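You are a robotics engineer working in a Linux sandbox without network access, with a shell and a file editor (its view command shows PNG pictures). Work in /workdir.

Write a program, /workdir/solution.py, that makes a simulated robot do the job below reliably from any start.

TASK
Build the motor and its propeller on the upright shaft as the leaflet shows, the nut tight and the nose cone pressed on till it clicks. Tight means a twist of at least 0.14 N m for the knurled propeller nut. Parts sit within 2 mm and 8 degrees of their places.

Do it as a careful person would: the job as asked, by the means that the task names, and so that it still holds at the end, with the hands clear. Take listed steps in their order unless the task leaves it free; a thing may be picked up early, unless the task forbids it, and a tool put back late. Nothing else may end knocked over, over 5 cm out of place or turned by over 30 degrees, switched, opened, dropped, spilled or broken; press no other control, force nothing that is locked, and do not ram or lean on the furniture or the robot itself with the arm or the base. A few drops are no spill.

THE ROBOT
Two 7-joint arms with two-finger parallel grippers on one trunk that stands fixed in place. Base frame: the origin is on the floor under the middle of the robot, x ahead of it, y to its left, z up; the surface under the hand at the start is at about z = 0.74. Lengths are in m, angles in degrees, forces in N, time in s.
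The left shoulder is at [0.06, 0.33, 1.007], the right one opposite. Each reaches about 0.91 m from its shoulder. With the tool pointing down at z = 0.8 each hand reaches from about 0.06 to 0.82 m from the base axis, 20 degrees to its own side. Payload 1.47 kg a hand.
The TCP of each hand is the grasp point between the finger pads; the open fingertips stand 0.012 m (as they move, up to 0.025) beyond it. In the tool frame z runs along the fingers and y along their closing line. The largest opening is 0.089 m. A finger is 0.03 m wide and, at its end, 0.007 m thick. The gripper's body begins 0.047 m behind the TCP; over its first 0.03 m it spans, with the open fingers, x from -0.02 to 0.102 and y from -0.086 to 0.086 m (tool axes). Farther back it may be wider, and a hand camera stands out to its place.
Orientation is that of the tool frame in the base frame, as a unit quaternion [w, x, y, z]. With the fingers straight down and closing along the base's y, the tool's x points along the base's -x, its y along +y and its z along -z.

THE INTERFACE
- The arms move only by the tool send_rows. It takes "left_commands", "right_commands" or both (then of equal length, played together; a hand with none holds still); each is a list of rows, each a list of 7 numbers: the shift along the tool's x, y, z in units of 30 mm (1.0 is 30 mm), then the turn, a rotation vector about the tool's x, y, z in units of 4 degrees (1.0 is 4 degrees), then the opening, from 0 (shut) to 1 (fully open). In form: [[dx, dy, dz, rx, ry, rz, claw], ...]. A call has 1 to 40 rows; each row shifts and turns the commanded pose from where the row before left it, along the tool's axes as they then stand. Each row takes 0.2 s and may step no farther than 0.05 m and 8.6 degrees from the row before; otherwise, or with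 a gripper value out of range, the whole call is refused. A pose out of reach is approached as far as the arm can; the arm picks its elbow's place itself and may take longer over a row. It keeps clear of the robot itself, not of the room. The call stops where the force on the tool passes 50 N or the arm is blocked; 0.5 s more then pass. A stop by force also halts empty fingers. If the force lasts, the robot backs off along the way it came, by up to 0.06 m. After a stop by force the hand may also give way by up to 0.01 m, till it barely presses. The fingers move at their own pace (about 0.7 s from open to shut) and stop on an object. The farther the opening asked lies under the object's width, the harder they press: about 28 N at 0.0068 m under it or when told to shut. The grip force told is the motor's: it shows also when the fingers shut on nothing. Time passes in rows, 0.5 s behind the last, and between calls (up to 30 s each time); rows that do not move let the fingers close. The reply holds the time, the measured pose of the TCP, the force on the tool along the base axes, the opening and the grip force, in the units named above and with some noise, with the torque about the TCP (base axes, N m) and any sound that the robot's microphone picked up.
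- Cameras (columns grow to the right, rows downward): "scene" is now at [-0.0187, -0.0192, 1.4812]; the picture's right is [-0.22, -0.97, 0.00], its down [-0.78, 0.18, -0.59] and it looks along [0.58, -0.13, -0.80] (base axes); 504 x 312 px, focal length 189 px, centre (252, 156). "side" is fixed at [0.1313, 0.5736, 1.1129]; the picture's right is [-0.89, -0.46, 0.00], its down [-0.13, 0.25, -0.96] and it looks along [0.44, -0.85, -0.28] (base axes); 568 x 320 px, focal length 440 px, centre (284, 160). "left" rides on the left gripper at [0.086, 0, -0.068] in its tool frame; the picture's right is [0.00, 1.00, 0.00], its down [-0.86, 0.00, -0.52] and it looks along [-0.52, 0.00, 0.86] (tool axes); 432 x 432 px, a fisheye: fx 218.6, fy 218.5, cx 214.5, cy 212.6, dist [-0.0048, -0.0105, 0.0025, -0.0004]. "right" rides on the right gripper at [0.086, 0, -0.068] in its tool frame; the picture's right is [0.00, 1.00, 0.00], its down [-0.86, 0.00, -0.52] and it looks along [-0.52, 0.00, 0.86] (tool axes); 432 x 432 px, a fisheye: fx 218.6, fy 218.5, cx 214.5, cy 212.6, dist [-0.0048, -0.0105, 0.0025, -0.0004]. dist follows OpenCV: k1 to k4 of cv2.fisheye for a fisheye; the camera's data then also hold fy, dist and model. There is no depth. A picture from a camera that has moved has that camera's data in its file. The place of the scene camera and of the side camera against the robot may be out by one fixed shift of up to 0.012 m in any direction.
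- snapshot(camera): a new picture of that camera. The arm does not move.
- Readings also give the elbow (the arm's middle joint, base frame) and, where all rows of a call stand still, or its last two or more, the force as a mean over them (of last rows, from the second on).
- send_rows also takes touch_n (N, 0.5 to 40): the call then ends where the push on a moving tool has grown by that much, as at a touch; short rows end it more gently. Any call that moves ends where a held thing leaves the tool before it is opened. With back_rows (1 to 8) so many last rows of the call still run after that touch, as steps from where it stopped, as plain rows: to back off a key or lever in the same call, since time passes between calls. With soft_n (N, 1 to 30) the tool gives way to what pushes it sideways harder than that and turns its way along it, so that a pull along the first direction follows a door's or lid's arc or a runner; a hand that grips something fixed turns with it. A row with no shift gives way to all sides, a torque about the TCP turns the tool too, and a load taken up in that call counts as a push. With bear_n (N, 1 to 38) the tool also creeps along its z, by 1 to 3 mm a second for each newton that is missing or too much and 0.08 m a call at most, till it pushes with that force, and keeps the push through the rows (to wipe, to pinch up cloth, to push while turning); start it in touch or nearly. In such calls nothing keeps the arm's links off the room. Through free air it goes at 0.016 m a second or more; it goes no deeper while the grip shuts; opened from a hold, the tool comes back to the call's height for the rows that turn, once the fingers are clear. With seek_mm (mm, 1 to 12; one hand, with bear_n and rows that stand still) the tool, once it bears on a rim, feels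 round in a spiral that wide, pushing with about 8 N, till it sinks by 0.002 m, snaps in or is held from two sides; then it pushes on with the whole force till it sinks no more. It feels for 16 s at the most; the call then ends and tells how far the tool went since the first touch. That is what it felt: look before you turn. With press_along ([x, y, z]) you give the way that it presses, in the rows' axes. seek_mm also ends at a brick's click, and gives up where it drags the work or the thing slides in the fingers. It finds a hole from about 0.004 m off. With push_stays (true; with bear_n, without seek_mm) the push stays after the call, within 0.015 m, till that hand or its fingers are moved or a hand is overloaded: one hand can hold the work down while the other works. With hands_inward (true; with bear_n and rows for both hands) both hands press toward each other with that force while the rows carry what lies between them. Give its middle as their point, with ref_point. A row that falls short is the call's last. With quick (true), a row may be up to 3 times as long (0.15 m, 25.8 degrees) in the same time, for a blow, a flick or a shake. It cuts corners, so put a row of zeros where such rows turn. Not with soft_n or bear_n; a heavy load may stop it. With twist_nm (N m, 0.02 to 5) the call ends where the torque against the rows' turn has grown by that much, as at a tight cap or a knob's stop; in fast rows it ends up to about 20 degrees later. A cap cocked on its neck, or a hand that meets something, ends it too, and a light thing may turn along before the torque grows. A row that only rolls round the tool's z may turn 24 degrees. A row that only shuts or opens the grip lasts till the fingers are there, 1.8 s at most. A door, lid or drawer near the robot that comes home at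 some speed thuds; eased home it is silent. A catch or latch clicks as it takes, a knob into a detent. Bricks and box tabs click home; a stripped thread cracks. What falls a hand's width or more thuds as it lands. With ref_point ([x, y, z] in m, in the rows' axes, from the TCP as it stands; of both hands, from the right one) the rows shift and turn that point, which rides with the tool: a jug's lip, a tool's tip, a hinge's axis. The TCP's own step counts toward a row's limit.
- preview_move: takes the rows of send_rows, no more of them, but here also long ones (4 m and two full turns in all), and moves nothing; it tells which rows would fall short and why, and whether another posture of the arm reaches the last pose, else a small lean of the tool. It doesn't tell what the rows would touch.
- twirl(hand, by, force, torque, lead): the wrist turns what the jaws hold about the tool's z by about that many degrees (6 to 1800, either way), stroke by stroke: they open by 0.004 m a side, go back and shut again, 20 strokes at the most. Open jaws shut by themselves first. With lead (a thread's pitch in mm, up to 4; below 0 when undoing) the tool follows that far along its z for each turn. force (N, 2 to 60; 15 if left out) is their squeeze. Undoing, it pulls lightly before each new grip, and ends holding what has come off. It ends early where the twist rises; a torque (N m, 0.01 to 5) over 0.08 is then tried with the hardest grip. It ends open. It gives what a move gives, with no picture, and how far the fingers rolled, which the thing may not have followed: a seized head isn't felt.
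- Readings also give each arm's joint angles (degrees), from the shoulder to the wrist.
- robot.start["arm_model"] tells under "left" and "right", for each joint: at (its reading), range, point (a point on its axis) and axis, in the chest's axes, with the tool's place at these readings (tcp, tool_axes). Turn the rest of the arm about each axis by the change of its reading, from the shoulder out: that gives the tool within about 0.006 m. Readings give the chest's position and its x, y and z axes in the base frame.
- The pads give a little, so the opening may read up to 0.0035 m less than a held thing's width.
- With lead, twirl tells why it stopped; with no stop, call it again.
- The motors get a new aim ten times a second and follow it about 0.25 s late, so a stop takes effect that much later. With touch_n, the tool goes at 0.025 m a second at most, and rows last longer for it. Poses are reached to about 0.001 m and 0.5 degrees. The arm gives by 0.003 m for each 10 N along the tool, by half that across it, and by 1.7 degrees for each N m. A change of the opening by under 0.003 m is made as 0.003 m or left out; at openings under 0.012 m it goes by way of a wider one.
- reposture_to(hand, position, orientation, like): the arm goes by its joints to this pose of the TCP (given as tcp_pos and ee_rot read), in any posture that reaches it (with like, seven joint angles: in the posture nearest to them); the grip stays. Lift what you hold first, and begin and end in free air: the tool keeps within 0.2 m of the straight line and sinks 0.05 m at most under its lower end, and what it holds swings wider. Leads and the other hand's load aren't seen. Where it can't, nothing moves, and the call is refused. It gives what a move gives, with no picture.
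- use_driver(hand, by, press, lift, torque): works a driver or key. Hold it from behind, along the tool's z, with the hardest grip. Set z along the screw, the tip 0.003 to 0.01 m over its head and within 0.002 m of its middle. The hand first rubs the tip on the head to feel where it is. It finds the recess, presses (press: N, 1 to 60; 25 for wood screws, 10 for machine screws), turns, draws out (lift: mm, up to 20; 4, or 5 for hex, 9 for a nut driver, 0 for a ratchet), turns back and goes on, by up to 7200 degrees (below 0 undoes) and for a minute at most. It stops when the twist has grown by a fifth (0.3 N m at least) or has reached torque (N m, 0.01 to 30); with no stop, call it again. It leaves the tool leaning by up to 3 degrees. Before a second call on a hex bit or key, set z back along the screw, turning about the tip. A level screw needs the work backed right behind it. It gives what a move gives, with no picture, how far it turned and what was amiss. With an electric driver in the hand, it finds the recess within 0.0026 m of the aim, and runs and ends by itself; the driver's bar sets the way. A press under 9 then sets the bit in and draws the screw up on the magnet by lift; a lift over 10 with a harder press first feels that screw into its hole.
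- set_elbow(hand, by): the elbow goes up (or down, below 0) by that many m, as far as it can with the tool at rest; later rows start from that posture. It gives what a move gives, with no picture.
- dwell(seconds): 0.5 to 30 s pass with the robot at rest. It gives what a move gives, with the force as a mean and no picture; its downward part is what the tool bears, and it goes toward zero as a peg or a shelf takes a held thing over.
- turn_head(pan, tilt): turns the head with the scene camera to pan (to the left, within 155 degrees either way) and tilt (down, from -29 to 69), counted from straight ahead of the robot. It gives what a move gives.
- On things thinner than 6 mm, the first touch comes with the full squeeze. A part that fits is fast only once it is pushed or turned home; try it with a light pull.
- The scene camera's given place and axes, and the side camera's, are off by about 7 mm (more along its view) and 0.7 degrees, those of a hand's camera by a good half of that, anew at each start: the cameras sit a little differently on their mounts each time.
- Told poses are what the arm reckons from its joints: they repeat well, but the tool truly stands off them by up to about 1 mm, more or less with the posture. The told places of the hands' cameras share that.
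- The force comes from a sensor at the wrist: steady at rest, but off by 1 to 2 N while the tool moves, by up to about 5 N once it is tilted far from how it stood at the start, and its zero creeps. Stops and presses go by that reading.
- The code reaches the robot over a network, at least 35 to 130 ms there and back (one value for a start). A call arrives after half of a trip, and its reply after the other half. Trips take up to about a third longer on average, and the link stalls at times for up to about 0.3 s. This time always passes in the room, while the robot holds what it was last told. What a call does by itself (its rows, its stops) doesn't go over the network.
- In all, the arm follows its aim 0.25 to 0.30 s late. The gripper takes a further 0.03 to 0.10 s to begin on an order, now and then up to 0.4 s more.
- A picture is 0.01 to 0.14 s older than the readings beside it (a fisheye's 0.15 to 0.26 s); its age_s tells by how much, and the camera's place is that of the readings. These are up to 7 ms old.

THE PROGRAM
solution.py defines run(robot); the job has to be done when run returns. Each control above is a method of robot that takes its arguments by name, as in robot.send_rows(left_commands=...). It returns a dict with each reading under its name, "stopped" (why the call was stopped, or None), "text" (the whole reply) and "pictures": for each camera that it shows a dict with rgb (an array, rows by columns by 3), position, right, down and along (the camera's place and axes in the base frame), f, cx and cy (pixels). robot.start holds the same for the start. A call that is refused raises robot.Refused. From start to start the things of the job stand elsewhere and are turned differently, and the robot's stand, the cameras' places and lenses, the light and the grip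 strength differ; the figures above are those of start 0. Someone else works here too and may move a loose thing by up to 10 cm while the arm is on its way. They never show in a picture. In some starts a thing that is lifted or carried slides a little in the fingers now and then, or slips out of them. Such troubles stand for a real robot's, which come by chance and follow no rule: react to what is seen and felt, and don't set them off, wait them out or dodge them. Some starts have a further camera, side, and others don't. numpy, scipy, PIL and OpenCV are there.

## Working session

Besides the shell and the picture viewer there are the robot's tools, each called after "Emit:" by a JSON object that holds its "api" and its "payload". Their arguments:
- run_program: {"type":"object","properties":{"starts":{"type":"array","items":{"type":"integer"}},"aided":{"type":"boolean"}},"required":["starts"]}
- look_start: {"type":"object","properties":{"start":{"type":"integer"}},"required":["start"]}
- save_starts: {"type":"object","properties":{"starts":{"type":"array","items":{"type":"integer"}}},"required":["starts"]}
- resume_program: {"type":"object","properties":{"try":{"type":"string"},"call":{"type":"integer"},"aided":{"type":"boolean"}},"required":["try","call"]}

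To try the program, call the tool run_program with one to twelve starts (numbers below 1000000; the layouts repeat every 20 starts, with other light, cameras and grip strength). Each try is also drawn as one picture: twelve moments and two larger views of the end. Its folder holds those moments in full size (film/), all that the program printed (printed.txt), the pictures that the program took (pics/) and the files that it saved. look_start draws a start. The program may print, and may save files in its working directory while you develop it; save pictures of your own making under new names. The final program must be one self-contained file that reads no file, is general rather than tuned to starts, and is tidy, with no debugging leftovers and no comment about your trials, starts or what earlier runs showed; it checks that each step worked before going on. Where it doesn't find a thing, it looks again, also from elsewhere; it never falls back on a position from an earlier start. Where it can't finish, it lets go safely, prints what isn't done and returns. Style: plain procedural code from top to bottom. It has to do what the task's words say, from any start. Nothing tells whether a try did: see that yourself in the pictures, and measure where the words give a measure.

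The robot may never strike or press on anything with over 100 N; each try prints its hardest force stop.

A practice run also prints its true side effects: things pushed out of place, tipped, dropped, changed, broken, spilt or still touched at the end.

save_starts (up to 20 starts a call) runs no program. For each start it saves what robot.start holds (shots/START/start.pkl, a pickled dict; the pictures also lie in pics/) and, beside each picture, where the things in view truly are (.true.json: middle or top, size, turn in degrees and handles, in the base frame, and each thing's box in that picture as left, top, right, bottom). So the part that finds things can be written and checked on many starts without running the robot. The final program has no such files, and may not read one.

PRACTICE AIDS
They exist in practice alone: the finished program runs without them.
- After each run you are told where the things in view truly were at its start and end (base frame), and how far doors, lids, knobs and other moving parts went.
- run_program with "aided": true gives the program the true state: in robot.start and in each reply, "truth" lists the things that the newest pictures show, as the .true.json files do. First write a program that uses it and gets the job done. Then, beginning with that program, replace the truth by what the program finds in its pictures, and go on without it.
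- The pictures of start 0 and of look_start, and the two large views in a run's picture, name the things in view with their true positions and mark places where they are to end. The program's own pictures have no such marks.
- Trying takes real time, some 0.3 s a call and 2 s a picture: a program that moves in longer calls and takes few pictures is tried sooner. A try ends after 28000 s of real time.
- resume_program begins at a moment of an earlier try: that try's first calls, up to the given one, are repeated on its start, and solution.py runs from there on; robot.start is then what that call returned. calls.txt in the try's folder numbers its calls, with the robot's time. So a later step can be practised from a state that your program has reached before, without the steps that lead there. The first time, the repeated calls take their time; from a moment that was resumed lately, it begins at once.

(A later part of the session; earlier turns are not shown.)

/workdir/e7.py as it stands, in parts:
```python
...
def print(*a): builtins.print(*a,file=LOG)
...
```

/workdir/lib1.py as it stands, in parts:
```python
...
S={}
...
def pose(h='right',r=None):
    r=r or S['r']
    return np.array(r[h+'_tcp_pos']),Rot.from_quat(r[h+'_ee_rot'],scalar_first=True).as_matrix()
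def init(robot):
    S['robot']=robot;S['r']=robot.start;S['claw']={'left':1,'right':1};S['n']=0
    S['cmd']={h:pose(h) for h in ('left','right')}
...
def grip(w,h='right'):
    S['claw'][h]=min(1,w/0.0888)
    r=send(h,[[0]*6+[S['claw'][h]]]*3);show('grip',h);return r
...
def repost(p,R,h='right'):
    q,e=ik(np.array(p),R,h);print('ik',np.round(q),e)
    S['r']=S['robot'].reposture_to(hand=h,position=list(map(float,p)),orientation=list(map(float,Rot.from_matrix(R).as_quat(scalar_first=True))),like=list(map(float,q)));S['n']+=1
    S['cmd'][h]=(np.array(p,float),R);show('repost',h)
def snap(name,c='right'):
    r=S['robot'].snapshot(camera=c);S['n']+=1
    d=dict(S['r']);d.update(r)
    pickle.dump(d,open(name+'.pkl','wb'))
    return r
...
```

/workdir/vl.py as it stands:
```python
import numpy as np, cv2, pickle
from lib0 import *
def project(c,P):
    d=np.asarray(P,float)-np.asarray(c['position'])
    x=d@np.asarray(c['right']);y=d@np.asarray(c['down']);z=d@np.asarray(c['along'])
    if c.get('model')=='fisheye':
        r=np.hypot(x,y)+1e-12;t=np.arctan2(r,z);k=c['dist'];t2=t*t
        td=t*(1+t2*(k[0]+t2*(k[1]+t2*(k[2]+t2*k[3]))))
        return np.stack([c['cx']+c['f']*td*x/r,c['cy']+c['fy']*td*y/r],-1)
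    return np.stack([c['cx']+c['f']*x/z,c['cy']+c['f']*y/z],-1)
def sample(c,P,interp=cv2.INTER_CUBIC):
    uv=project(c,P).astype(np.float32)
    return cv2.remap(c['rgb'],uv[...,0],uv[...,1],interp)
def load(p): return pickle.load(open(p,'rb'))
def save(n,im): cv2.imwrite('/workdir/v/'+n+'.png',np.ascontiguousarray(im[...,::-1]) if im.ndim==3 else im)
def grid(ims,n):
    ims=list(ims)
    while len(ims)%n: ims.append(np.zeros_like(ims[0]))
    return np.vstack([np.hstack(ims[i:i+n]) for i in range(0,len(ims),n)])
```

```bash
cd /workdir && for s in 12 16 ; do echo == $s; awk '/^== cone/{f=1} f' runs/008_start$s/log.txt | sed -E 's/J \[[^]]*\]//' | cut -c1-260 | grep -E "INSERT|PRESS|END"; done
```

```text
== 12
289 INSERT   [ 440.5 -200.5  899.3] e [0.5 0.2 0. ] [-0.1 -0.   0.2] F [-0.9, 0.0, 0.4] [-0.02, -0.12, -0.04] w 0.0267 26.3  stopped in row 3 (right hand): the force on the tool changed by as much as was asked; the commanded pose now lies on the row's line, as
      T INSERT 489.0 [0.441, -0.2, 0.887] 4.0 1 inhand [-4.7  0.5 11.4]
292 INSERT   [ 439.3 -200.2  892.1] e [0.1 0.5 0. ] [-0.1 -0.   0.2] F [-0.4, -0.2, 1.1] [0.03, -0.09, -0.03] w 0.0267 26.2  stopped in row 4 (right hand): the force on the tool changed by as much as was asked; the commanded pose now lies on the row's line, as
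      T INSERT 491.4 [0.44, -0.2, 0.88] 4.0 1 inhand [-4.9  0.7 11.1]
293 PRESS    [ 439.7 -200.2  892. ] e [0.5 0.5 1.4] [-0.3  0.1  0.1] F [-1.2, 0.1, 4.3] [-0.02, -0.07, -0.03] w 0.0267 25.9  
      T PRESS 492.4 [0.441, -0.2, 0.88] 4.0 1 inhand [-4.9  1.3 11. ]
294 PRESS    [ 439.8 -200.2  891.9] e [0.6 0.5 2.8] [-0.2 -0.   0. ] F [-3.1, -0.4, 6.7] [-0.01, -0.04, -0.03] w 0.0267 26.0  
      T PRESS 493.5 [0.441, -0.2, 0.88] 4.0 1 inhand [-4.8  1.2 10.9]
295 PRESS    [ 439.8 -200.2  891.9] e [0.6 0.5 4.3] [-0.4  0.   0.1] F [-2.5, -0.8, 8.0] [-0.03, -0.05, -0.03] w 0.0267 25.7  
      T PRESS 494.5 [0.441, -0.2, 0.88] 4.0 1 inhand [-4.8  1.1 10.9]
296 PRESS    [ 439.8 -200.2  891.8] e [0.  0.  1.4] [0. 0. 0.] F [-4.2, -1.0, 12.0] [-0.03, 0.01, -0.02] w 0.0267 26.1  
      T PRESS 495.6 [0.441, -0.2, 0.879] 4.0 1 inhand [-5.2  1.1 11.7]
297 PRESS    [ 440.1 -200.4  891.8] e [ 0.3 -0.2  2.9] [ 0.1  0.1 -0.1] F [-5.4, -1.3, 14.0] [0.01, 0.02, -0.03] w 0.0267 24.9  
      T PRESS 496.6 [0.441, -0.2, 0.879] 4.0 0 inhand [-5.1  0.9 11.8]
298 PRESS    [ 440.2 -200.4  891.6] e [ 0.4 -0.2  4.2] [0.1 0.1 0. ] F [-7.0, -1.4, 17.8] [-0.01, 0.13, -0.03] w 0.0267 25.4  
      T PRESS 497.6 [0.441, -0.2, 0.879] 4.0 0 inhand [-5.   0.8 11.6]
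299 PRESS    [ 439.7 -200.5  890.6] e [-0.5 -0.1  0.5] [0. 0. 0.] F [-8.1, -1.2, 18.7] [-0.04, 0.18, -0.04] w 0.0267 26.0  heard: snap
      T PRESS 498.7 [0.44, -0.2, 0.878] 4.0 0 inhand [-4.9  0.3 11.6]
300 PRESS    [ 439.7 -200.4  889.5] e [-0.5  0.   0.9] [0. 0. 0.] F [-8.1, -1.1, 20.0] [-0.01, 0.19, -0.04] w 0.0267 25.7  
      T PRESS 499.7 [0.44, -0.2, 0.878] 4.0 0 inhand [-4.5  0.3 10.6]
301 PRESS    [ 439.8 -200.3  888.4] e [-0.4  0.1  1.3] [0. 0. 0.] F [-8.6, -1.1, 20.7] [-0.03, 0.19, -0.05] w 0.0267 25.9  
      T PRESS 500.8 [0.44, -0.2, 0.878] 4.0 0 inhand [-4.1  0.2  9.5]
302 PRESS    [ 439.9 -200.3  888.3] e [-0.3  0.1  2.7] [0. 0. 0.] F [-9.3, -1.1, 22.6] [-0.04, 0.23, -0.06] w 0.0267 25.5  
      T PRESS 501.8 [0.441, -0.2, 0.878] 4.0 0 inhand [-4.1  1.1  9.5]
303 PRESS    [ 439.9 -200.1  884.4] e [-0.3  0.3  0.3] [0. 0. 0.] F [-7.3, -0.7, 19.2] [0.01, 0.17, -0.06] w 0.0267 26.0  
      T PRESS 502.8 [0.441, -0.2, 0.878] 5.0 0 inhand [-2.6  1.1  5.8]
304 PRESS    [ 440.  -200.1  884.4] e [-0.2  0.3  1.8] [0. 0. 0.] F [-9.3, -1.2, 23.0] [-0.04, 0.25, -0.05] w 0.0267 25.8  
      T PRESS 503.9 [0.441, -0.2, 0.878] 5.0 0 inhand [-2.6  1.   5.8]
305 PRESS    [ 440.1 -200.1  884.1] e [-0.1  0.3  3. ] [0. 0. 0.] F [-10.0, -1.2, 24.8] [-0.06, 0.26, -0.05] w 0.0267 26.3  
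      T PRESS 504.9 [0.441, -0.2, 0.878] 5.0 0 inhand [-2.5  0.9  5.6]
306 PRESS    [ 440.1 -199.8  880.5] e [ 0.   0.3 -2.1] [0. 0. 0.] F [-7.7, -1.4, 20.1] [0.02, 0.1, -0.04] w 0.0267 25.7  
      T PRESS 505.9 [0.441, -0.2, 0.878] 6.0 0 inhand [-1.2  0.9  2.2]
END cone {'name': 'green nose cone', 'centre': [0.441, -0.2, 0.878], 'size': [0.027, 0.027, 0.034], 'yaw': 6.0, 'tilt': 0, 'foot_top_z': [0.861, 0.895]}
== 16
275 INSERT   [ 590.4 -251.1  898.1] e [ 0.4 -0.4  0. ] [-0.1  0.1  0.1] F [0.1, 0.3, 0.5] [-0.1, 0.05, -0.01] w 0.0264 21.4  stopped in row 4 (right hand): the force on the tool changed by as much as was asked; the commanded pose now lies on the row's line, as
      T INSERT 491.1 [0.591, -0.25, 0.886] 26.0 1 inhand [-4.1  0.6 11.4]
278 INSERT   [ 589.5 -250.7  891.8] e [ 0.3 -0.   0. ] [-0.1  0.1  0.1] F [0.1, -0.2, 1.3] [-0.04, 0.0, -0.03] w 0.0264 21.5  stopped in row 4 (right hand): the force on the tool changed by as much as was asked; the commanded pose now lies on the row's line, a
      T INSERT 493.5 [0.59, -0.25, 0.88] 26.0 1 inhand [-4.4  0.5 11. ]
279 PRESS    [ 589.8 -250.7  891.6] e [ 0.6 -0.   1.3] [-0.2  0.1 -0.1] F [-0.8, 0.0, 4.1] [-0.08, 0.0, -0.04] w 0.0264 21.4  
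      T PRESS 494.6 [0.59, -0.25, 0.88] 26.0 1 inhand [-4.3  0.2 10.8]
280 PRESS    [ 589.8 -250.6  891.6] e [0.6 0.1 2.8] [-0.3  0.1  0. ] F [-0.4, -0.4, 5.3] [-0.08, -0.01, -0.03] w 0.0264 21.0  
      T PRESS 495.6 [0.59, -0.25, 0.88] 26.0 1 inhand [-4.4  0.1 10.8]
281 PRESS    [ 589.8 -250.6  891.5] e [0.6 0.1 4.2] [-0.3 -0.   0. ] F [-0.7, -0.4, 6.6] [-0.09, 0.03, -0.03] w 0.0264 21.0  
      T PRESS 496.6 [0.59, -0.25, 0.88] 26.0 1 inhand [-4.3  0.1 10.7]
282 PRESS    [ 590.  -250.7  891.4] e [ 0.2 -0.1  1.4] [-0.1  0.1 -0. ] F [-2.4, -0.7, 10.1] [-0.09, 0.08, -0.03] w 0.0264 21.4  
      T PRESS 497.7 [0.59, -0.25, 0.879] 26.0 1 inhand [-4.6 -0.1 11.5]
283 PRESS    [ 590.3 -250.8  891.5] e [ 0.5 -0.2  3. ] [-0.1  0.1 -0. ] F [-3.5, -0.8, 12.0] [-0.09, 0.09, -0.04] w 0.0264 21.3  
      T PRESS 498.7 [0.59, -0.25, 0.879] 26.0 1 inhand [-4.6 -0.4 11.7]
284 PRESS    [ 590.3 -250.8  891.5] e [0.  0.  1.5] [ 0.   0.  -0.1] F [-5.0, -0.8, 15.4] [-0.08, 0.17, -0.01] w 0.0264 21.0  
      T PRESS 499.8 [0.591, -0.25, 0.879] 26.0 1 inhand [-4.6  0.6 11.7]
285 PRESS    [ 590.4 -250.8  891.4] e [0.1 0.  2.9] [-0.1  0.1 -0.1] F [-6.2, -1.0, 16.9] [-0.04, 0.15, -0.03] w 0.0264 20.6  
      T PRESS 500.8 [0.591, -0.25, 0.879] 26.0 1 inhand [-4.5  0.5 11.6]
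286 PRESS    [ 590.2 -251.   890.2] e [-0.1 -0.2  3.2] [-0.   0.1 -0.3] F [-7.1, -1.2, 18.6] [-0.03, 0.21, 0.04] w 0.0264 21.5  heard: snap
      T PRESS 501.8 [0.59, -0.25, 0.878] 26.0 0 inhand [-4.3 -0.3 11.5]
287 PRESS    [ 590.2 -250.9  890.2] e [0.  0.1 1.5] [0. 0. 0.] F [-7.8, -1.2, 20.5] [-0.02, 0.22, 0.02] w 0.0264 21.0  
      T PRESS 502.9 [0.59, -0.25, 0.878] 26.0 0 inhand [-4.4 -0.3 11.4]
288 PRESS    [ 590.1 -251.   888.1] e [-0.1  0.   0.9] [0. 0. 0.] F [-7.9, -1.1, 20.6] [-0.04, 0.2, 0.03] w 0.0264 20.4  
      T PRESS 503.9 [0.59, -0.25, 0.878] 26.0 0 inhand [-3.4 -0.2  9.6]
289 PRESS    [ 590.2 -251.   888. ] e [0.  0.  2.3] [0. 0. 0.] F [-8.7, -1.2, 22.5] [-0.04, 0.25, 0.02] w 0.0264 20.8  
      T PRESS 504.9 [0.591, -0.25, 0.878] 26.0 0 inhand [-3.4  0.7  9.5]
290 PRESS    [ 590.5 -250.8  885.4] e [0.3 0.2 1.2] [ 0.1 -0.   0.2] F [-9.0, -1.2, 21.8] [-0.04, 0.22, 0.0] w 0.0264 20.8  
      T PRESS 506.0 [0.591, -0.25, 0.878] 26.0 0 inhand [-2.4  0.5  7. ]
291 PRESS    [ 590.6 -250.8  885.4] e [0.4 0.2 2.7] [-0.  -0.   0.2] F [-9.3, -1.2, 22.8] [-0.05, 0.26, 0.02] w 0.0264 20.8  
      T PRESS 507.0 [0.591, -0.25, 0.878] 26.0 0 inhand [-2.4  0.3  7. ]
292 PRESS    [ 590.6 -250.6  882.5] e [0.4 0.4 1.3] [-0.  -0.   0.2] F [-8.8, -1.1, 21.3] [-0.02, 0.17, 0.02] w 0.0264 20.6  
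      T PRESS 508.1 [0.591, -0.25, 0.878] 25.0 0 inhand [-1.4  0.4  4.3]
END cone {'name': 'green nose cone', 'centre': [0.591, -0.25, 0.878], 'size': [0.027, 0.027, 0.034], 'yaw': 25.0, 'tilt': 0, 'foot_top_z': [0.861, 0.895]}
```

```bash
cd /workdir && python -c "
from vl import *
ims=[load(f'runs/008_start{s}/over.pkl')['pictures']['right']['rgb'] for s in (0,3,5,6,8,9,10,12,14,16,18,19)]
save('a',grid(ims,4))
print(load('runs/008_start0/over.pkl')['pictures']['right'].keys())
"
```

```text
dict_keys(['position', 'right', 'down', 'along', 'f', 'cx', 'cy', 'fy', 'dist', 'model', 'age_s', 'rgb'])
```

View /workdir/v/a.png

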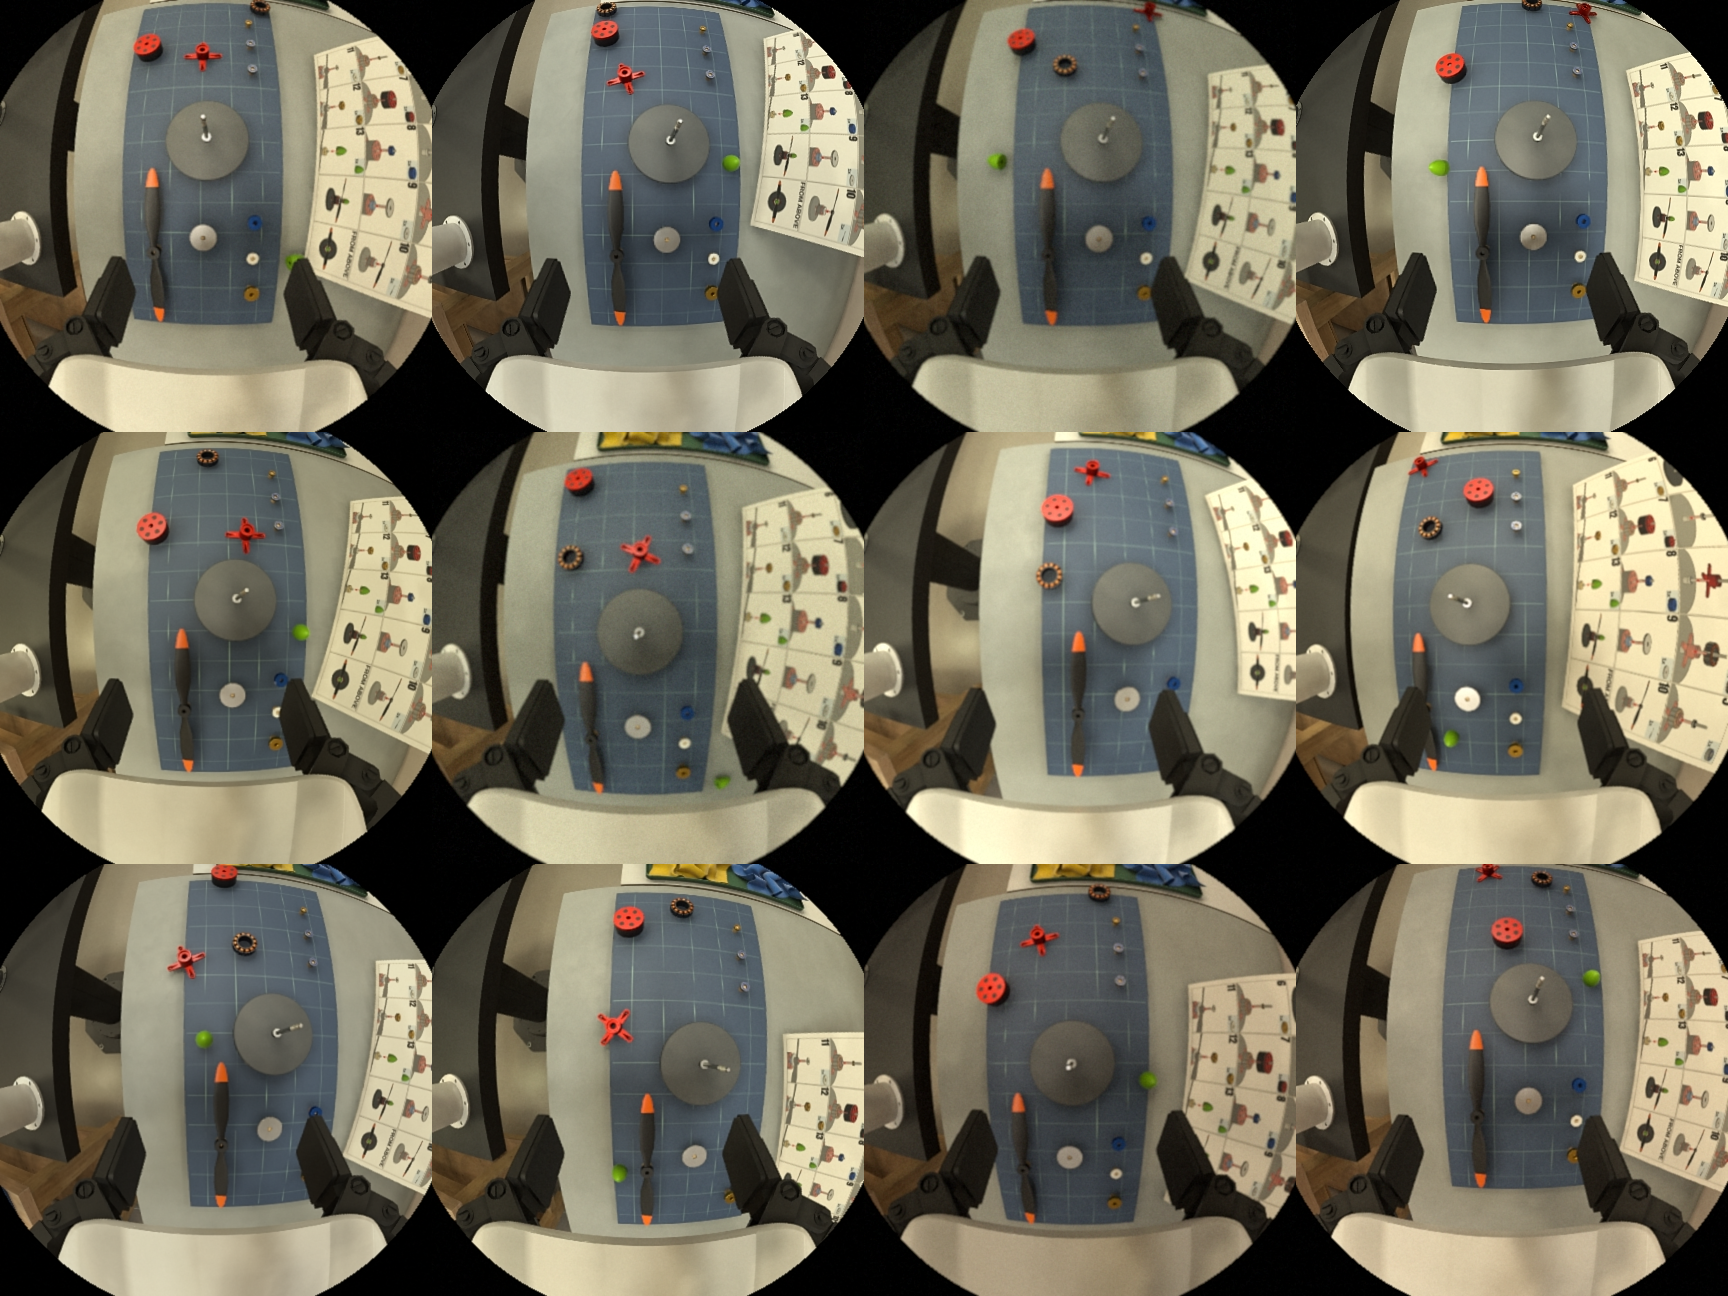

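```bash
cd /workdir && python -c "
from vl import *
K='b1 mount stator b2 spacer bell hub plate prop washer nut cone'.split()
ims=[]
for half in (K[:6],K[6:]):
  for t,(y0,x0) in (('C',(170,145)),('S',(205,145))):
    for k in half:
        im=load(f'runs/008_start12/{k}0{t}.pkl')['pictures']['right']['rgb']
        ims.append(cv2.resize(im[y0:y0+140,x0:x0+140],None,fx=2,fy=2,interpolation=cv2.INTER_CUBIC))
save('a',grid(ims,6))
"
```

```text
(no output)
```

View /workdir/v/a.png

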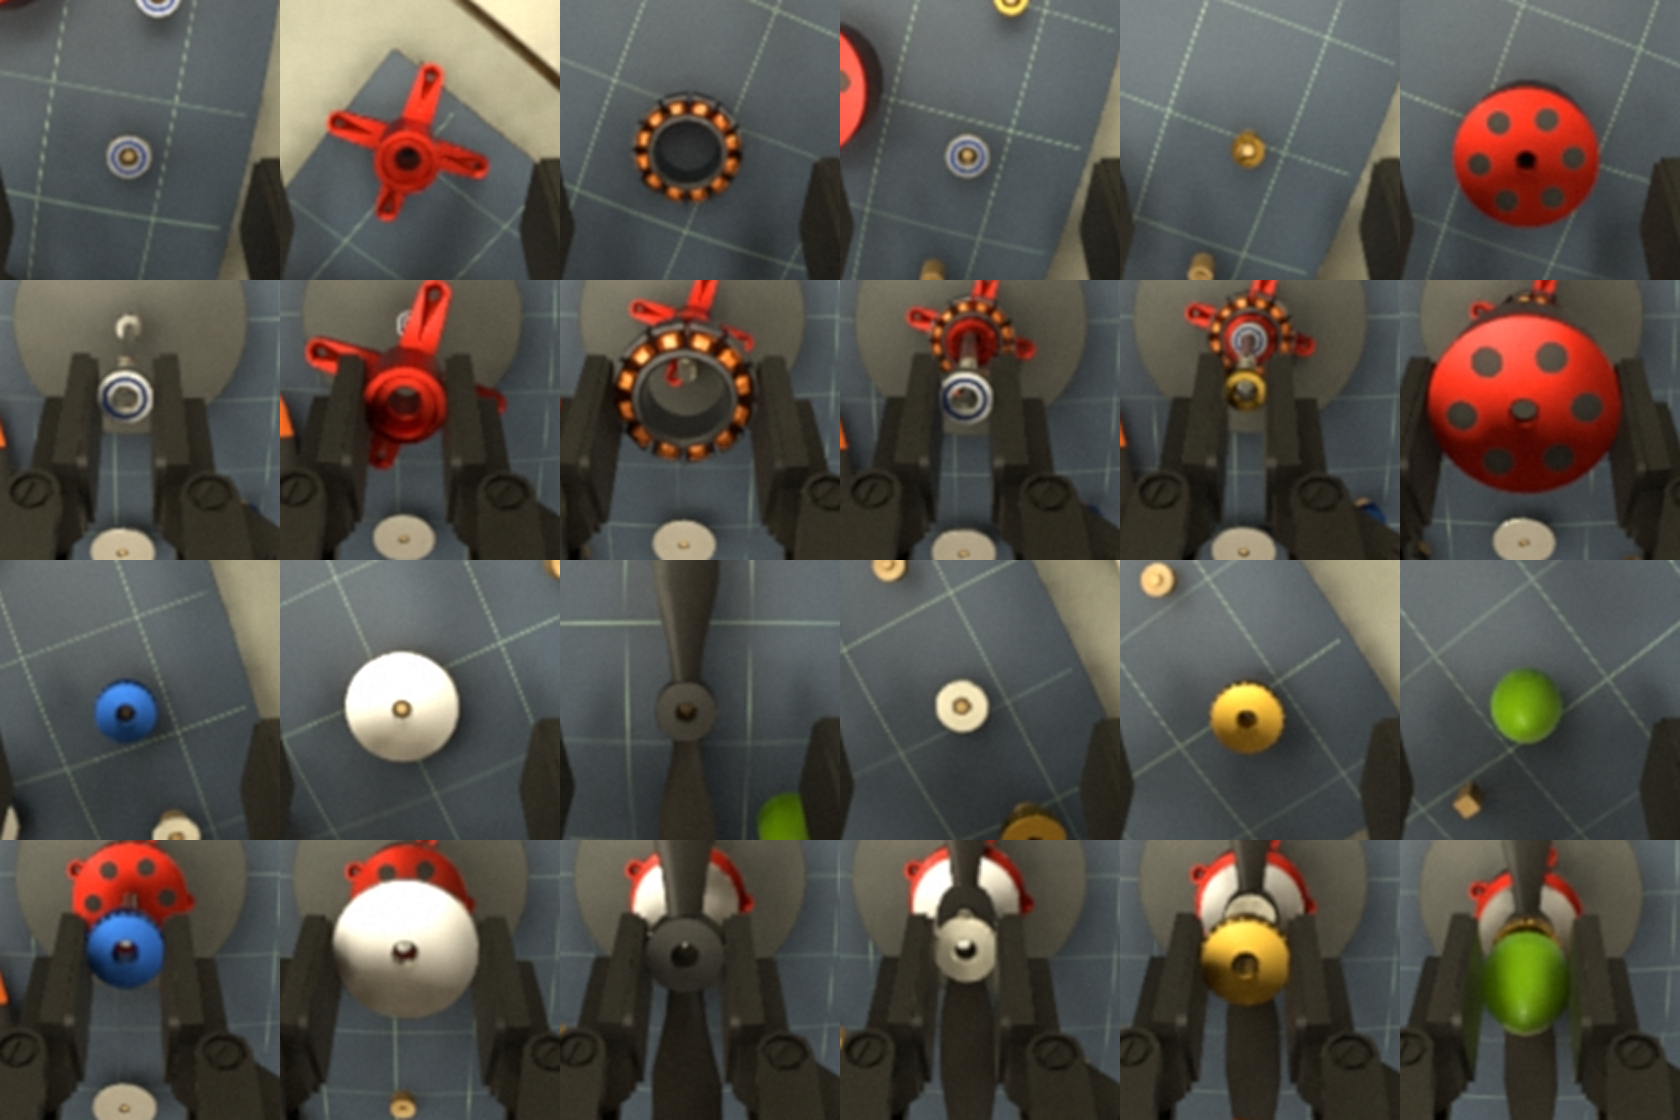

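```bash
cd /workdir && cat > an2.py <<'E'
import re,glob,numpy as np,pickle
for s in (0,3,5,6,8,9,10,12,14,16,18,19):
    part=None;out={}
    for l in open(f'runs/008_start{s}/log.txt'):
        if l.startswith('=='): part=l.split()[1];out[part]=''
        m=re.match(r'\s+T (\w+) ([\d.]+) (\[.*?\]) (\S+) (\S+) inhand \[(.*)\]',l)
        if m and m[1]=='INSERT': out[part]+=f"{eval(m[3])[2]*1000:.0f},"
        if 'tap height' in l: out[part]+=' tap'+l.split()[-1]
        if l.startswith('END') and '{' in l: t=eval(l[l.index('{'):]);out[part]+=f" E{t['centre'][2]*1000:.0f}/{t['tilt']}"
    print(s,' | '.join(k+' '+v for k,v in out.items()))
    for f in ('prop0E','nut0E','cone0A'):
        try:
            d=pickle.load(open(f'runs/008_start{s}/{f}.pkl','rb'))
            print('    ',f,[(t['yaw']) for t in d['truth'] if t['name'] in('black propeller','cross mount')],end='')
        except Exception as e: pass
    print()
E
python an2.py; awk '/^== b2/{f=1} /^== spacer/{f=0} f' runs/008_start19/log.txt | tail -18 | sed -E 's/J \[[^]]*\]//' | cut -c1-170
```

```text
0 b1 778, E778/0 | mount 795, tap0.0 E791/0 | stator 815,791, tap-1.2 E791/0 | b2 812, tap-1.8 E804/0 | spacer 812, E809/0 | bell 832,801, tap-0.5 E801/0 | hub 827, tap-0.3 E821/0 | plate 836, tap-1.0 E828/0 | prop 841, E836/0 | washer 871,848, tap-0.4 E843/0 | nut 859, tap-0.1 E859/0 | cone 
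     prop0E [-106.0, -90.0]     nut0E [-106.0, -89.0]     cone0A [-106.0, -89.0]
3 b1 778, E778/0 | mount 794, tap-0.1 E791/0 | stator  | b2 845,812, tap-0.6 E804/0 | spacer 813, E809/0 | bell 801, tap-0.7 E801/0 | hub 825, tap-0.6 E821/0 | plate 853,828, tap-1.1 E828/0 | prop 848, E836/0 | washer 846, tap-0.5 E843/0 | nut 878,859, tap-0.4 E859/0 | cone 880, E878/0
     prop0E [104.0, -90.0]     nut0E [104.0, -90.0]     cone0A [104.0, -90.0]
5 b1 778, E778/0 | mount 833,794, tap0.1 E791/0 | stator 791, tap-1.5 E791/0 | b2 872,813, tap1.2 E807/9 | spacer 815, E809/0 | bell 801, tap-2.5 E801/0 | hub 875,847,827, tap-0.4 E821/0 | plate 828, tap-1.2 E828/0 | prop 876,841, E836/0 | washer 871,847, tap-0.2 E843/0 | nut  | cone 
     prop0E [113.0, -90.0]     cone0A [113.0, -90.0]
6 b1 778, E778/0 | mount 791, tap0.1 E791/0 | stator 791, tap-0.6 E791/0 | b2 845,814, tap-2.0 E804/0 | spacer 845,845,818, E809/0 | bell 801, tap-0.4 E801/0 | hub 827, tap-0.4 E821/0 | plate 828, tap-0.7 E828/0 | prop 848, E836/0 | washer 848, tap-0.4 E843/0 | nut 877,859, tap0.0 E859/0 | cone 885,888, E880/0
     prop0E [-135.0, -90.0]     nut0E [-135.0, -90.0]     cone0A [-135.0, -90.0]
8 b1 778, E778/0 | mount 794, tap0.3 E791/0 | stator 791, tap-0.3 E791/0 | b2 873,813, tap0.0 E804/0 | spacer 851,815, E809/0 | bell 851,820, tap-0.2 E801/0 | hub 864,827, tap-0.3 E821/0 | plate 862,828, tap-0.6 E828/0 | prop 849, E836/0 | washer 849, tap-0.0 E843/0 | nut 877,859, tap0.6 E859/0 | cone 880, E878/0
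     prop0E [76.0, -90.0]     nut0E [76.0, -90.0]     cone0A [76.0, -90.0]
9 b1 856,845,846,820, E778/0 | mount 795, tap0.1 E791/0 | stator 791, tap-0.4 E791/0 | b2 873,813, tap0.0 E804/0 | spacer 871,813, E809/0 | bell 859,832,832,832, tap-0.4 E801/0 | hub 875,827, tap-0.5 E821/0 | plate 871,828, tap-0.7 E828/0 | prop 876,842, E836/0 | washer 872,848, tap-0.5 E843/0 | nut 877,859, tap0.0 E859/0 | cone 
     prop0E [151.0, -90.0]     nut0E [151.0, -90.0]     cone0A [151.0, -90.0]
10 b1 778, E778/0 | mount 795, tap-0.8 E791/0 | stator 791, tap-1.2 E791/0 | b2 811, tap-1.0 E804/0 | spacer 844,812, E809/0 | bell 801, tap-1.3 E801/0 | hub 826, tap-1.2 E821/0 | plate 871,844, tap-1.3 E828/0 | prop 841, E836/0 | washer 
     prop0E [-123.0, -90.0]
12 b1 873,846,778, E778/0 | mount 795, tap-0.2 E791/0 | stator 791, tap-0.8 E791/0 | b2 813, tap-0.7 E804/0 | spacer 872,813, E809/0 | bell 832,801, tap-0.9 E801/0 | hub 840, tap-0.8 E821/0 | plate 845, tap-1.3 E828/0 | prop 875,841, E836/0 | washer 871,871,846, tap-0.7 E843/0 | nut 859, tap-0.3 E859/0 | cone 887,880, E878/0
     prop0E [73.0, -90.0]     nut0E [73.0, -90.0]     cone0A [73.0, -90.0]
14 b1 778, E778/0 | mount 795, tap-0.2 E791/0 | stator 791, tap-0.8 E791/0 | b2 812, tap-0.4 E804/0 | spacer 845,814, E809/0 | bell 801, tap-1.6 E801/0 | hub 875,827, tap-0.8 E821/0 | plate 828, tap-1.0 E828/0 | prop 849, E836/0 | washer 850, tap-0.6 E843/0 | nut 878,859, tap-0.3 E859/0 | cone 880, E878/0
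     prop0E [-171.0, -91.0]     nut0E [-171.0, -91.0]     cone0A [-171.0, -91.0]
16 b1 845,778, E778/0 | mount 795, tap-0.2 E791/0 | stator 791, tap-0.7 E791/0 | b2 822, tap-0.7 E804/0 | spacer 872,814, E809/0 | bell 819, tap-1.0 E801/0 | hub 827, tap-0.7 E821/0 | plate 828, tap-1.0 E828/0 | prop 849, E836/0 | washer 847, tap-0.6 E843/0 | nut 859, tap-0.2 E859/0 | cone 886,880, E878/0
     prop0E [143.0, -92.0]     nut0E [143.0, -92.0]     cone0A [143.0, -92.0]
18 b1 778, E778/0 | mount 791, tap0.0 E791/0 | stator 815,791, tap-1.2 E791/0 | b2 812, tap-0.2 E804/0 | spacer 814, E809/0 | bell  | hub 847,816, tap-4.7 E816/0 | plate 845, tap-4.6 E822/0 | prop 848, E830/0 | washer 872,844, tap-3.8 E838/0 | nut 877,877,859, tap0.2 E859/0 | cone 880, E878/0
     prop0E [85.0, -90.0]     nut0E [85.0, -90.0]     cone0A [85.0, -90.0]
19 b1 778, E778/0 | mount 794, tap0.1 E791/0 | stator 791, tap-0.2 E791/0 | b2 812, tap2.0 E804/0 | spacer 813, E809/0 | bell 801, tap-0.4 E801/0 | hub 876,829, tap-0.3 E821/0 | plate 873,828, tap-0.9 E828/0 | prop 841, E836/0 | washer 
     prop0E [112.0, -90.0]
 92 above    [ 540.2 -161.   897.2] e [ 0.2 -0.4  0.4] [ 0.   0.3 -0.2] F [0.0, 0.4, -0.2] [-0.06, 0.0, -0.02] w 0.0156 28.2  
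      T above 115.8 [0.54, -0.15, 0.878] -105.0 1 inhand [ 1.7 -0.2 22.1]
 94 INSERT   [ 540.8 -161.1  831.2] e [ 0.8 -0.5  0. ] [ 0.   0.3 -0. ] F [-0.1, 0.3, 0.2] [-0.08, 0.01, 0.01] w 0.0152 27.5  stopped in row 15 (right hand): the force on
      T INSERT 119.6 [0.54, -0.15, 0.812] -106.0 1 inhand [ 1.8 -0.8 22.1]
 95 grip     [ 540.8 -161.1  831.2] e [ 0.8 -0.5  0. ] [ 0.   0.3 -0. ] F [0.2, 0.5, -0.4] [-0.06, 0.03, 0.01] w 0.0285 0.2  
      T grip 121.0 [0.54, -0.15, 0.807] -118.0 9 inhand [-0.3 -0.8 26.6]
 96 move     [ 539.9 -147.   848. ] e [-0.1 -0.   0. ] [ 0.   0.3 -0. ] F [0.1, 0.3, -0.6] [-0.03, 0.01, 0.0] w 0.0285 0.0  
      T move 121.8 [0.54, -0.15, 0.807] -118.0 9 inhand [-20.2   0.1  35.8]
 97 grip     [ 539.8 -146.8  848. ] e [-0.2  0.2  0. ] [ 0.   0.3 -0. ] F [0.1, 0.6, -0.4] [-0.08, 0.01, 0.0] w 0.0125 0.1  
      T grip 123.2 [0.54, -0.15, 0.807] -118.0 9 inhand [-20.4   0.2  35.7]
 98 TAP      [ 540.3 -147.9  838. ] e [ 0.3 -0.9  0. ] [-0.3  0.2 -0.2] F [-0.6, 0.5, -0.3] [-0.07, 0.01, -0.01] w 0.0141 5.1  stopped in row 9 (right hand): the force on
      T TAP 125.5 [0.54, -0.15, 0.807] -116.0 1 inhand [-15.1  -0.5  27.2]
   tap height 2.0
 99 move     [ 540.  -148.   847.9] e [ 0.  -1.  -0.1] [-0.2  0.2 -0.2] F [-0.2, 0.4, -0.4] [-0.05, -0.03, -0.01] w 0.0285 0.1  
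      T move 126.3 [0.54, -0.15, 0.804] -115.0 0 inhand [-20.5  -0.2  38.9]
100 move     [ 539.5 -150.6  920.2] e [-0.5 -0.6  0.2] [-0.3  0.2 -0.2] F [0.0, 0.6, -0.3] [-0.08, 0.01, 0.0] w 0.0285 0.0  
      T move 127.7 [0.54, -0.15, 0.804] -115.0 0 inhand [-48.9  -0.2 105.4]
END b2 {'name': 'ball bearing', 'centre': [0.54, -0.15, 0.804], 'size': [0.016, 0.016, 0.006], 'yaw': -115.0, 'tilt': 0, 'foot_top_z': [0.801, 0.807]}
```

```bash
cd /workdir && cat > e8.py <<'E'
LOG=open('log.txt','w',buffering=1)
import builtins
def print(*a): builtins.print(*a,file=LOG)
def run(robot):
    init(robot);S['model']=robot.start['arm_model']
    c=robot.start['pictures']['side']
    a=np.array(c['along']);r=np.array(c['right']);d=np.array(c['down'])
    p=np.array(c['position'])+0.5*a+0.13*d
    for name,x in (('side',-r),('back',a)):
        R=np.array([x,np.cross(d,x),d]).T;R=Rot.from_matrix(R).as_matrix()
        repost(p,R,h='left')
        for w in (0.0888,0.06,0.035,0.0):
            grip(w,h='left');snap(f'{name}{int(w*1000)}','side')
E
cat lib1.py e8.py > solution.py
```

```text
(no output)
```

Emit:
{"api": "run_program", "payload": {"starts": [0], "aided": true}}

```text
start 0: the program ran to its end; ended at 20 s after 18 calls; force stops 0; side effects: none; picture: runs/009_start0/film.png
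truly, at the start (base frame, m): ball bearing middle [0.565, -0.02, 0.764], turned -90.0 degrees; cross mount middle [0.48, 0.015, 0.763], turned -90.0 degrees; copper stator middle [0.593, 0.16, 0.759], turned 153.0 degrees; ball bearing middle [0.565, 0.04, 0.764], turned -90.0 degrees; brass spacer middle [0.565, 0.1, 0.763], turned -90.0 degrees; motor bell middle [0.38, 0.037, 0.764], turned 89.0 degrees; blue drive hub middle [0.565, -0.28, 0.766], turned -90.0 degrees; spinner backplate middle [0.485, -0.305, 0.763], turned -90.0 degrees; black propeller middle [0.405, -0.33, 0.767], turned -90.0 degrees; white washer middle [0.565, -0.34, 0.762], turned -90.0 degrees; knurled propeller nut middle [0.565, -0.4, 0.768], turned -90.0 degrees; green nose cone middle [0.648, -0.35, 0.751], turned -51.0 degrees; motor stand middle [0.49, -0.15, 0.81], turned -90.0 degrees; motor kit board middle [0.48, -0.15, 0.752], turned -90.0 degrees; yellow cloth middle [0.492, 0.31, 0.758], its own corners [[0.415, 0.42, 0.745], [0.406, 0.241, 0.745], [0.57, 0.227, 0.76], [0.565, 0.396, 0.745]], 38% lying open; motor leaflet middle [0.776, -0.167, 0.873], turned -95.0 degrees
truly, at the end (base frame, m): ball bearing middle [0.565, -0.02, 0.764], turned -90.0 degrees; cross mount middle [0.48, 0.015, 0.763], turned -90.0 degrees; copper stator middle [0.593, 0.16, 0.759], turned 153.0 degrees; ball bearing middle [0.565, 0.04, 0.764], turned -90.0 degrees; brass spacer middle [0.565, 0.1, 0.763], turned -90.0 degrees; motor bell middle [0.38, 0.037, 0.764], turned 89.0 degrees; blue drive hub middle [0.565, -0.28, 0.766], turned -90.0 degrees; spinner backplate middle [0.485, -0.305, 0.763], turned -90.0 degrees; black propeller middle [0.405, -0.33, 0.767], turned -90.0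 degrees; white washer middle [0.565, -0.34, 0.762], turned -90.0 degrees; knurled propeller nut middle [0.565, -0.4, 0.768], turned -90.0 degrees; green nose cone middle [0.648, -0.35, 0.751], turned -51.0 degrees; yellow cloth middle [0.492, 0.31, 0.758], its own corners [[0.415, 0.42, 0.745], [0.406, 0.241, 0.745], [0.57, 0.227, 0.76], [0.565, 0.396, 0.745]], 38% lying open; pad carton middle [0.44, 0.441, 0.767], turned -90.0 degrees; motor stand middle [0.49, -0.15, 0.81], turned -90.0 degrees; motor kit board middle [0.48, -0.15, 0.752], turned -90.0 degrees
```

```bash
cd /workdir && cat > an3.py <<'E'
from vl import *
ims=[]
for name,ax in (('side88',0),('back88',1),('back60',1),('back35',1),('back0',1)):
    d=load(f'runs/009_start0/{name}.pkl');c=d['pictures']['side'];p,R=pose('left',d)
    u=np.arange(-70 if ax==0 else -100,130 if ax==0 else 100,0.6);v=np.arange(-280,40,0.6)
    U,V=np.meshgrid(u,v)
    im=sample(c,p+U[...,None]*R[:,ax]/1000+V[...,None]*R[:,2]/1000)
    im=(255*(im/255.)**0.7).astype(np.uint8)
    for a in range(-100,131,20):
        for b in range(-280,41,20):
            cv2.circle(im,(int((a-u[0])/0.6),int((b-v[0])/0.6)),2 if a%100==0 and b%100==0 else 1,(255,0,0) if a==0 or b==0 else (0,200,0),-1)
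    ims.append(im)
save('a',np.hstack(ims))
E
python an3.py
```

```text
(no output)
```

View /workdir/v/a.png

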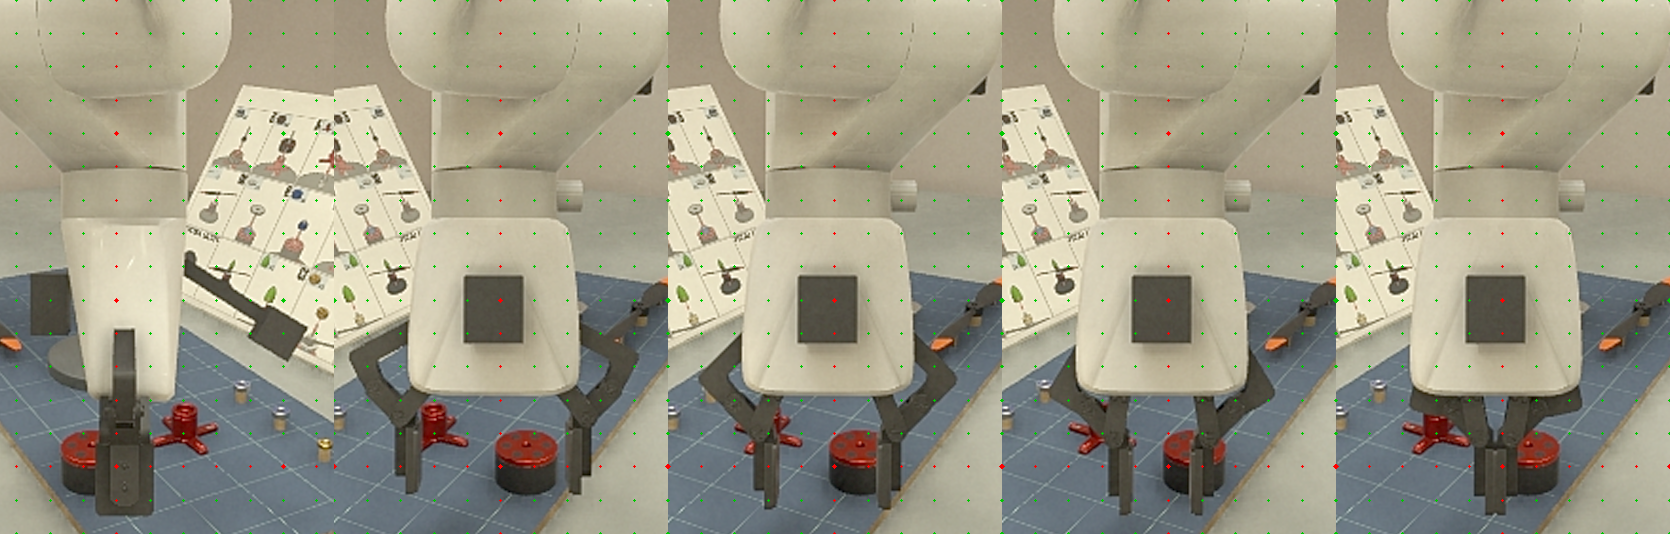

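```bash
cd /workdir && python -c "
from vl import *
ims=[load(f'runs/008_start{s}/cal{i}.pkl')['pictures']['right']['rgb'] for s in (5,16) for i in (1,3,6,7)]
save('a',grid(ims,4))
d=load('runs/008_start5/cal7.pkl');print([t for t in d['truth'] if 'stand' in t['name'] or 'board' in t['name']]);print({k:v for k,v in d['pictures']['right'].items() if k!='rgb'},d['right_tcp_pos'],d['right_ee_rot'])
"
```

```text
[{'name': 'motor stand', 'centre': [0.54, -0.15, 0.81], 'size': [0.132, 0.132, 0.122], 'yaw': -90.0, 'tilt': 0, 'foot_top_z': [0.749, 0.871]}, {'name': 'motor kit board', 'centre': [0.53, -0.15, 0.752], 'size': [0.66, 0.27, 0.024], 'yaw': -90.0, 'tilt': 0, 'foot_top_z': [0.74, 0.764]}]
{'position': array([ 0.5398, -0.1003,  1.0041]), 'right': array([ 1.0e+00, -4.0e-04,  2.2e-03]), 'down': array([-6.000e-04, -9.944e-01,  1.056e-01]), 'along': array([ 0.0021, -0.1056, -0.9944]), 'f': 218.6, 'cx': 214.5, 'cy': 212.6, 'fy': 218.5, 'dist': array([-0.0048, -0.0105,  0.0025, -0.0004]), 'model': 'fisheye', 'age_s': 0.208} [0.5399, -0.1499, 0.905] [-0.153, 0.69, 0.691, 0.154]
```

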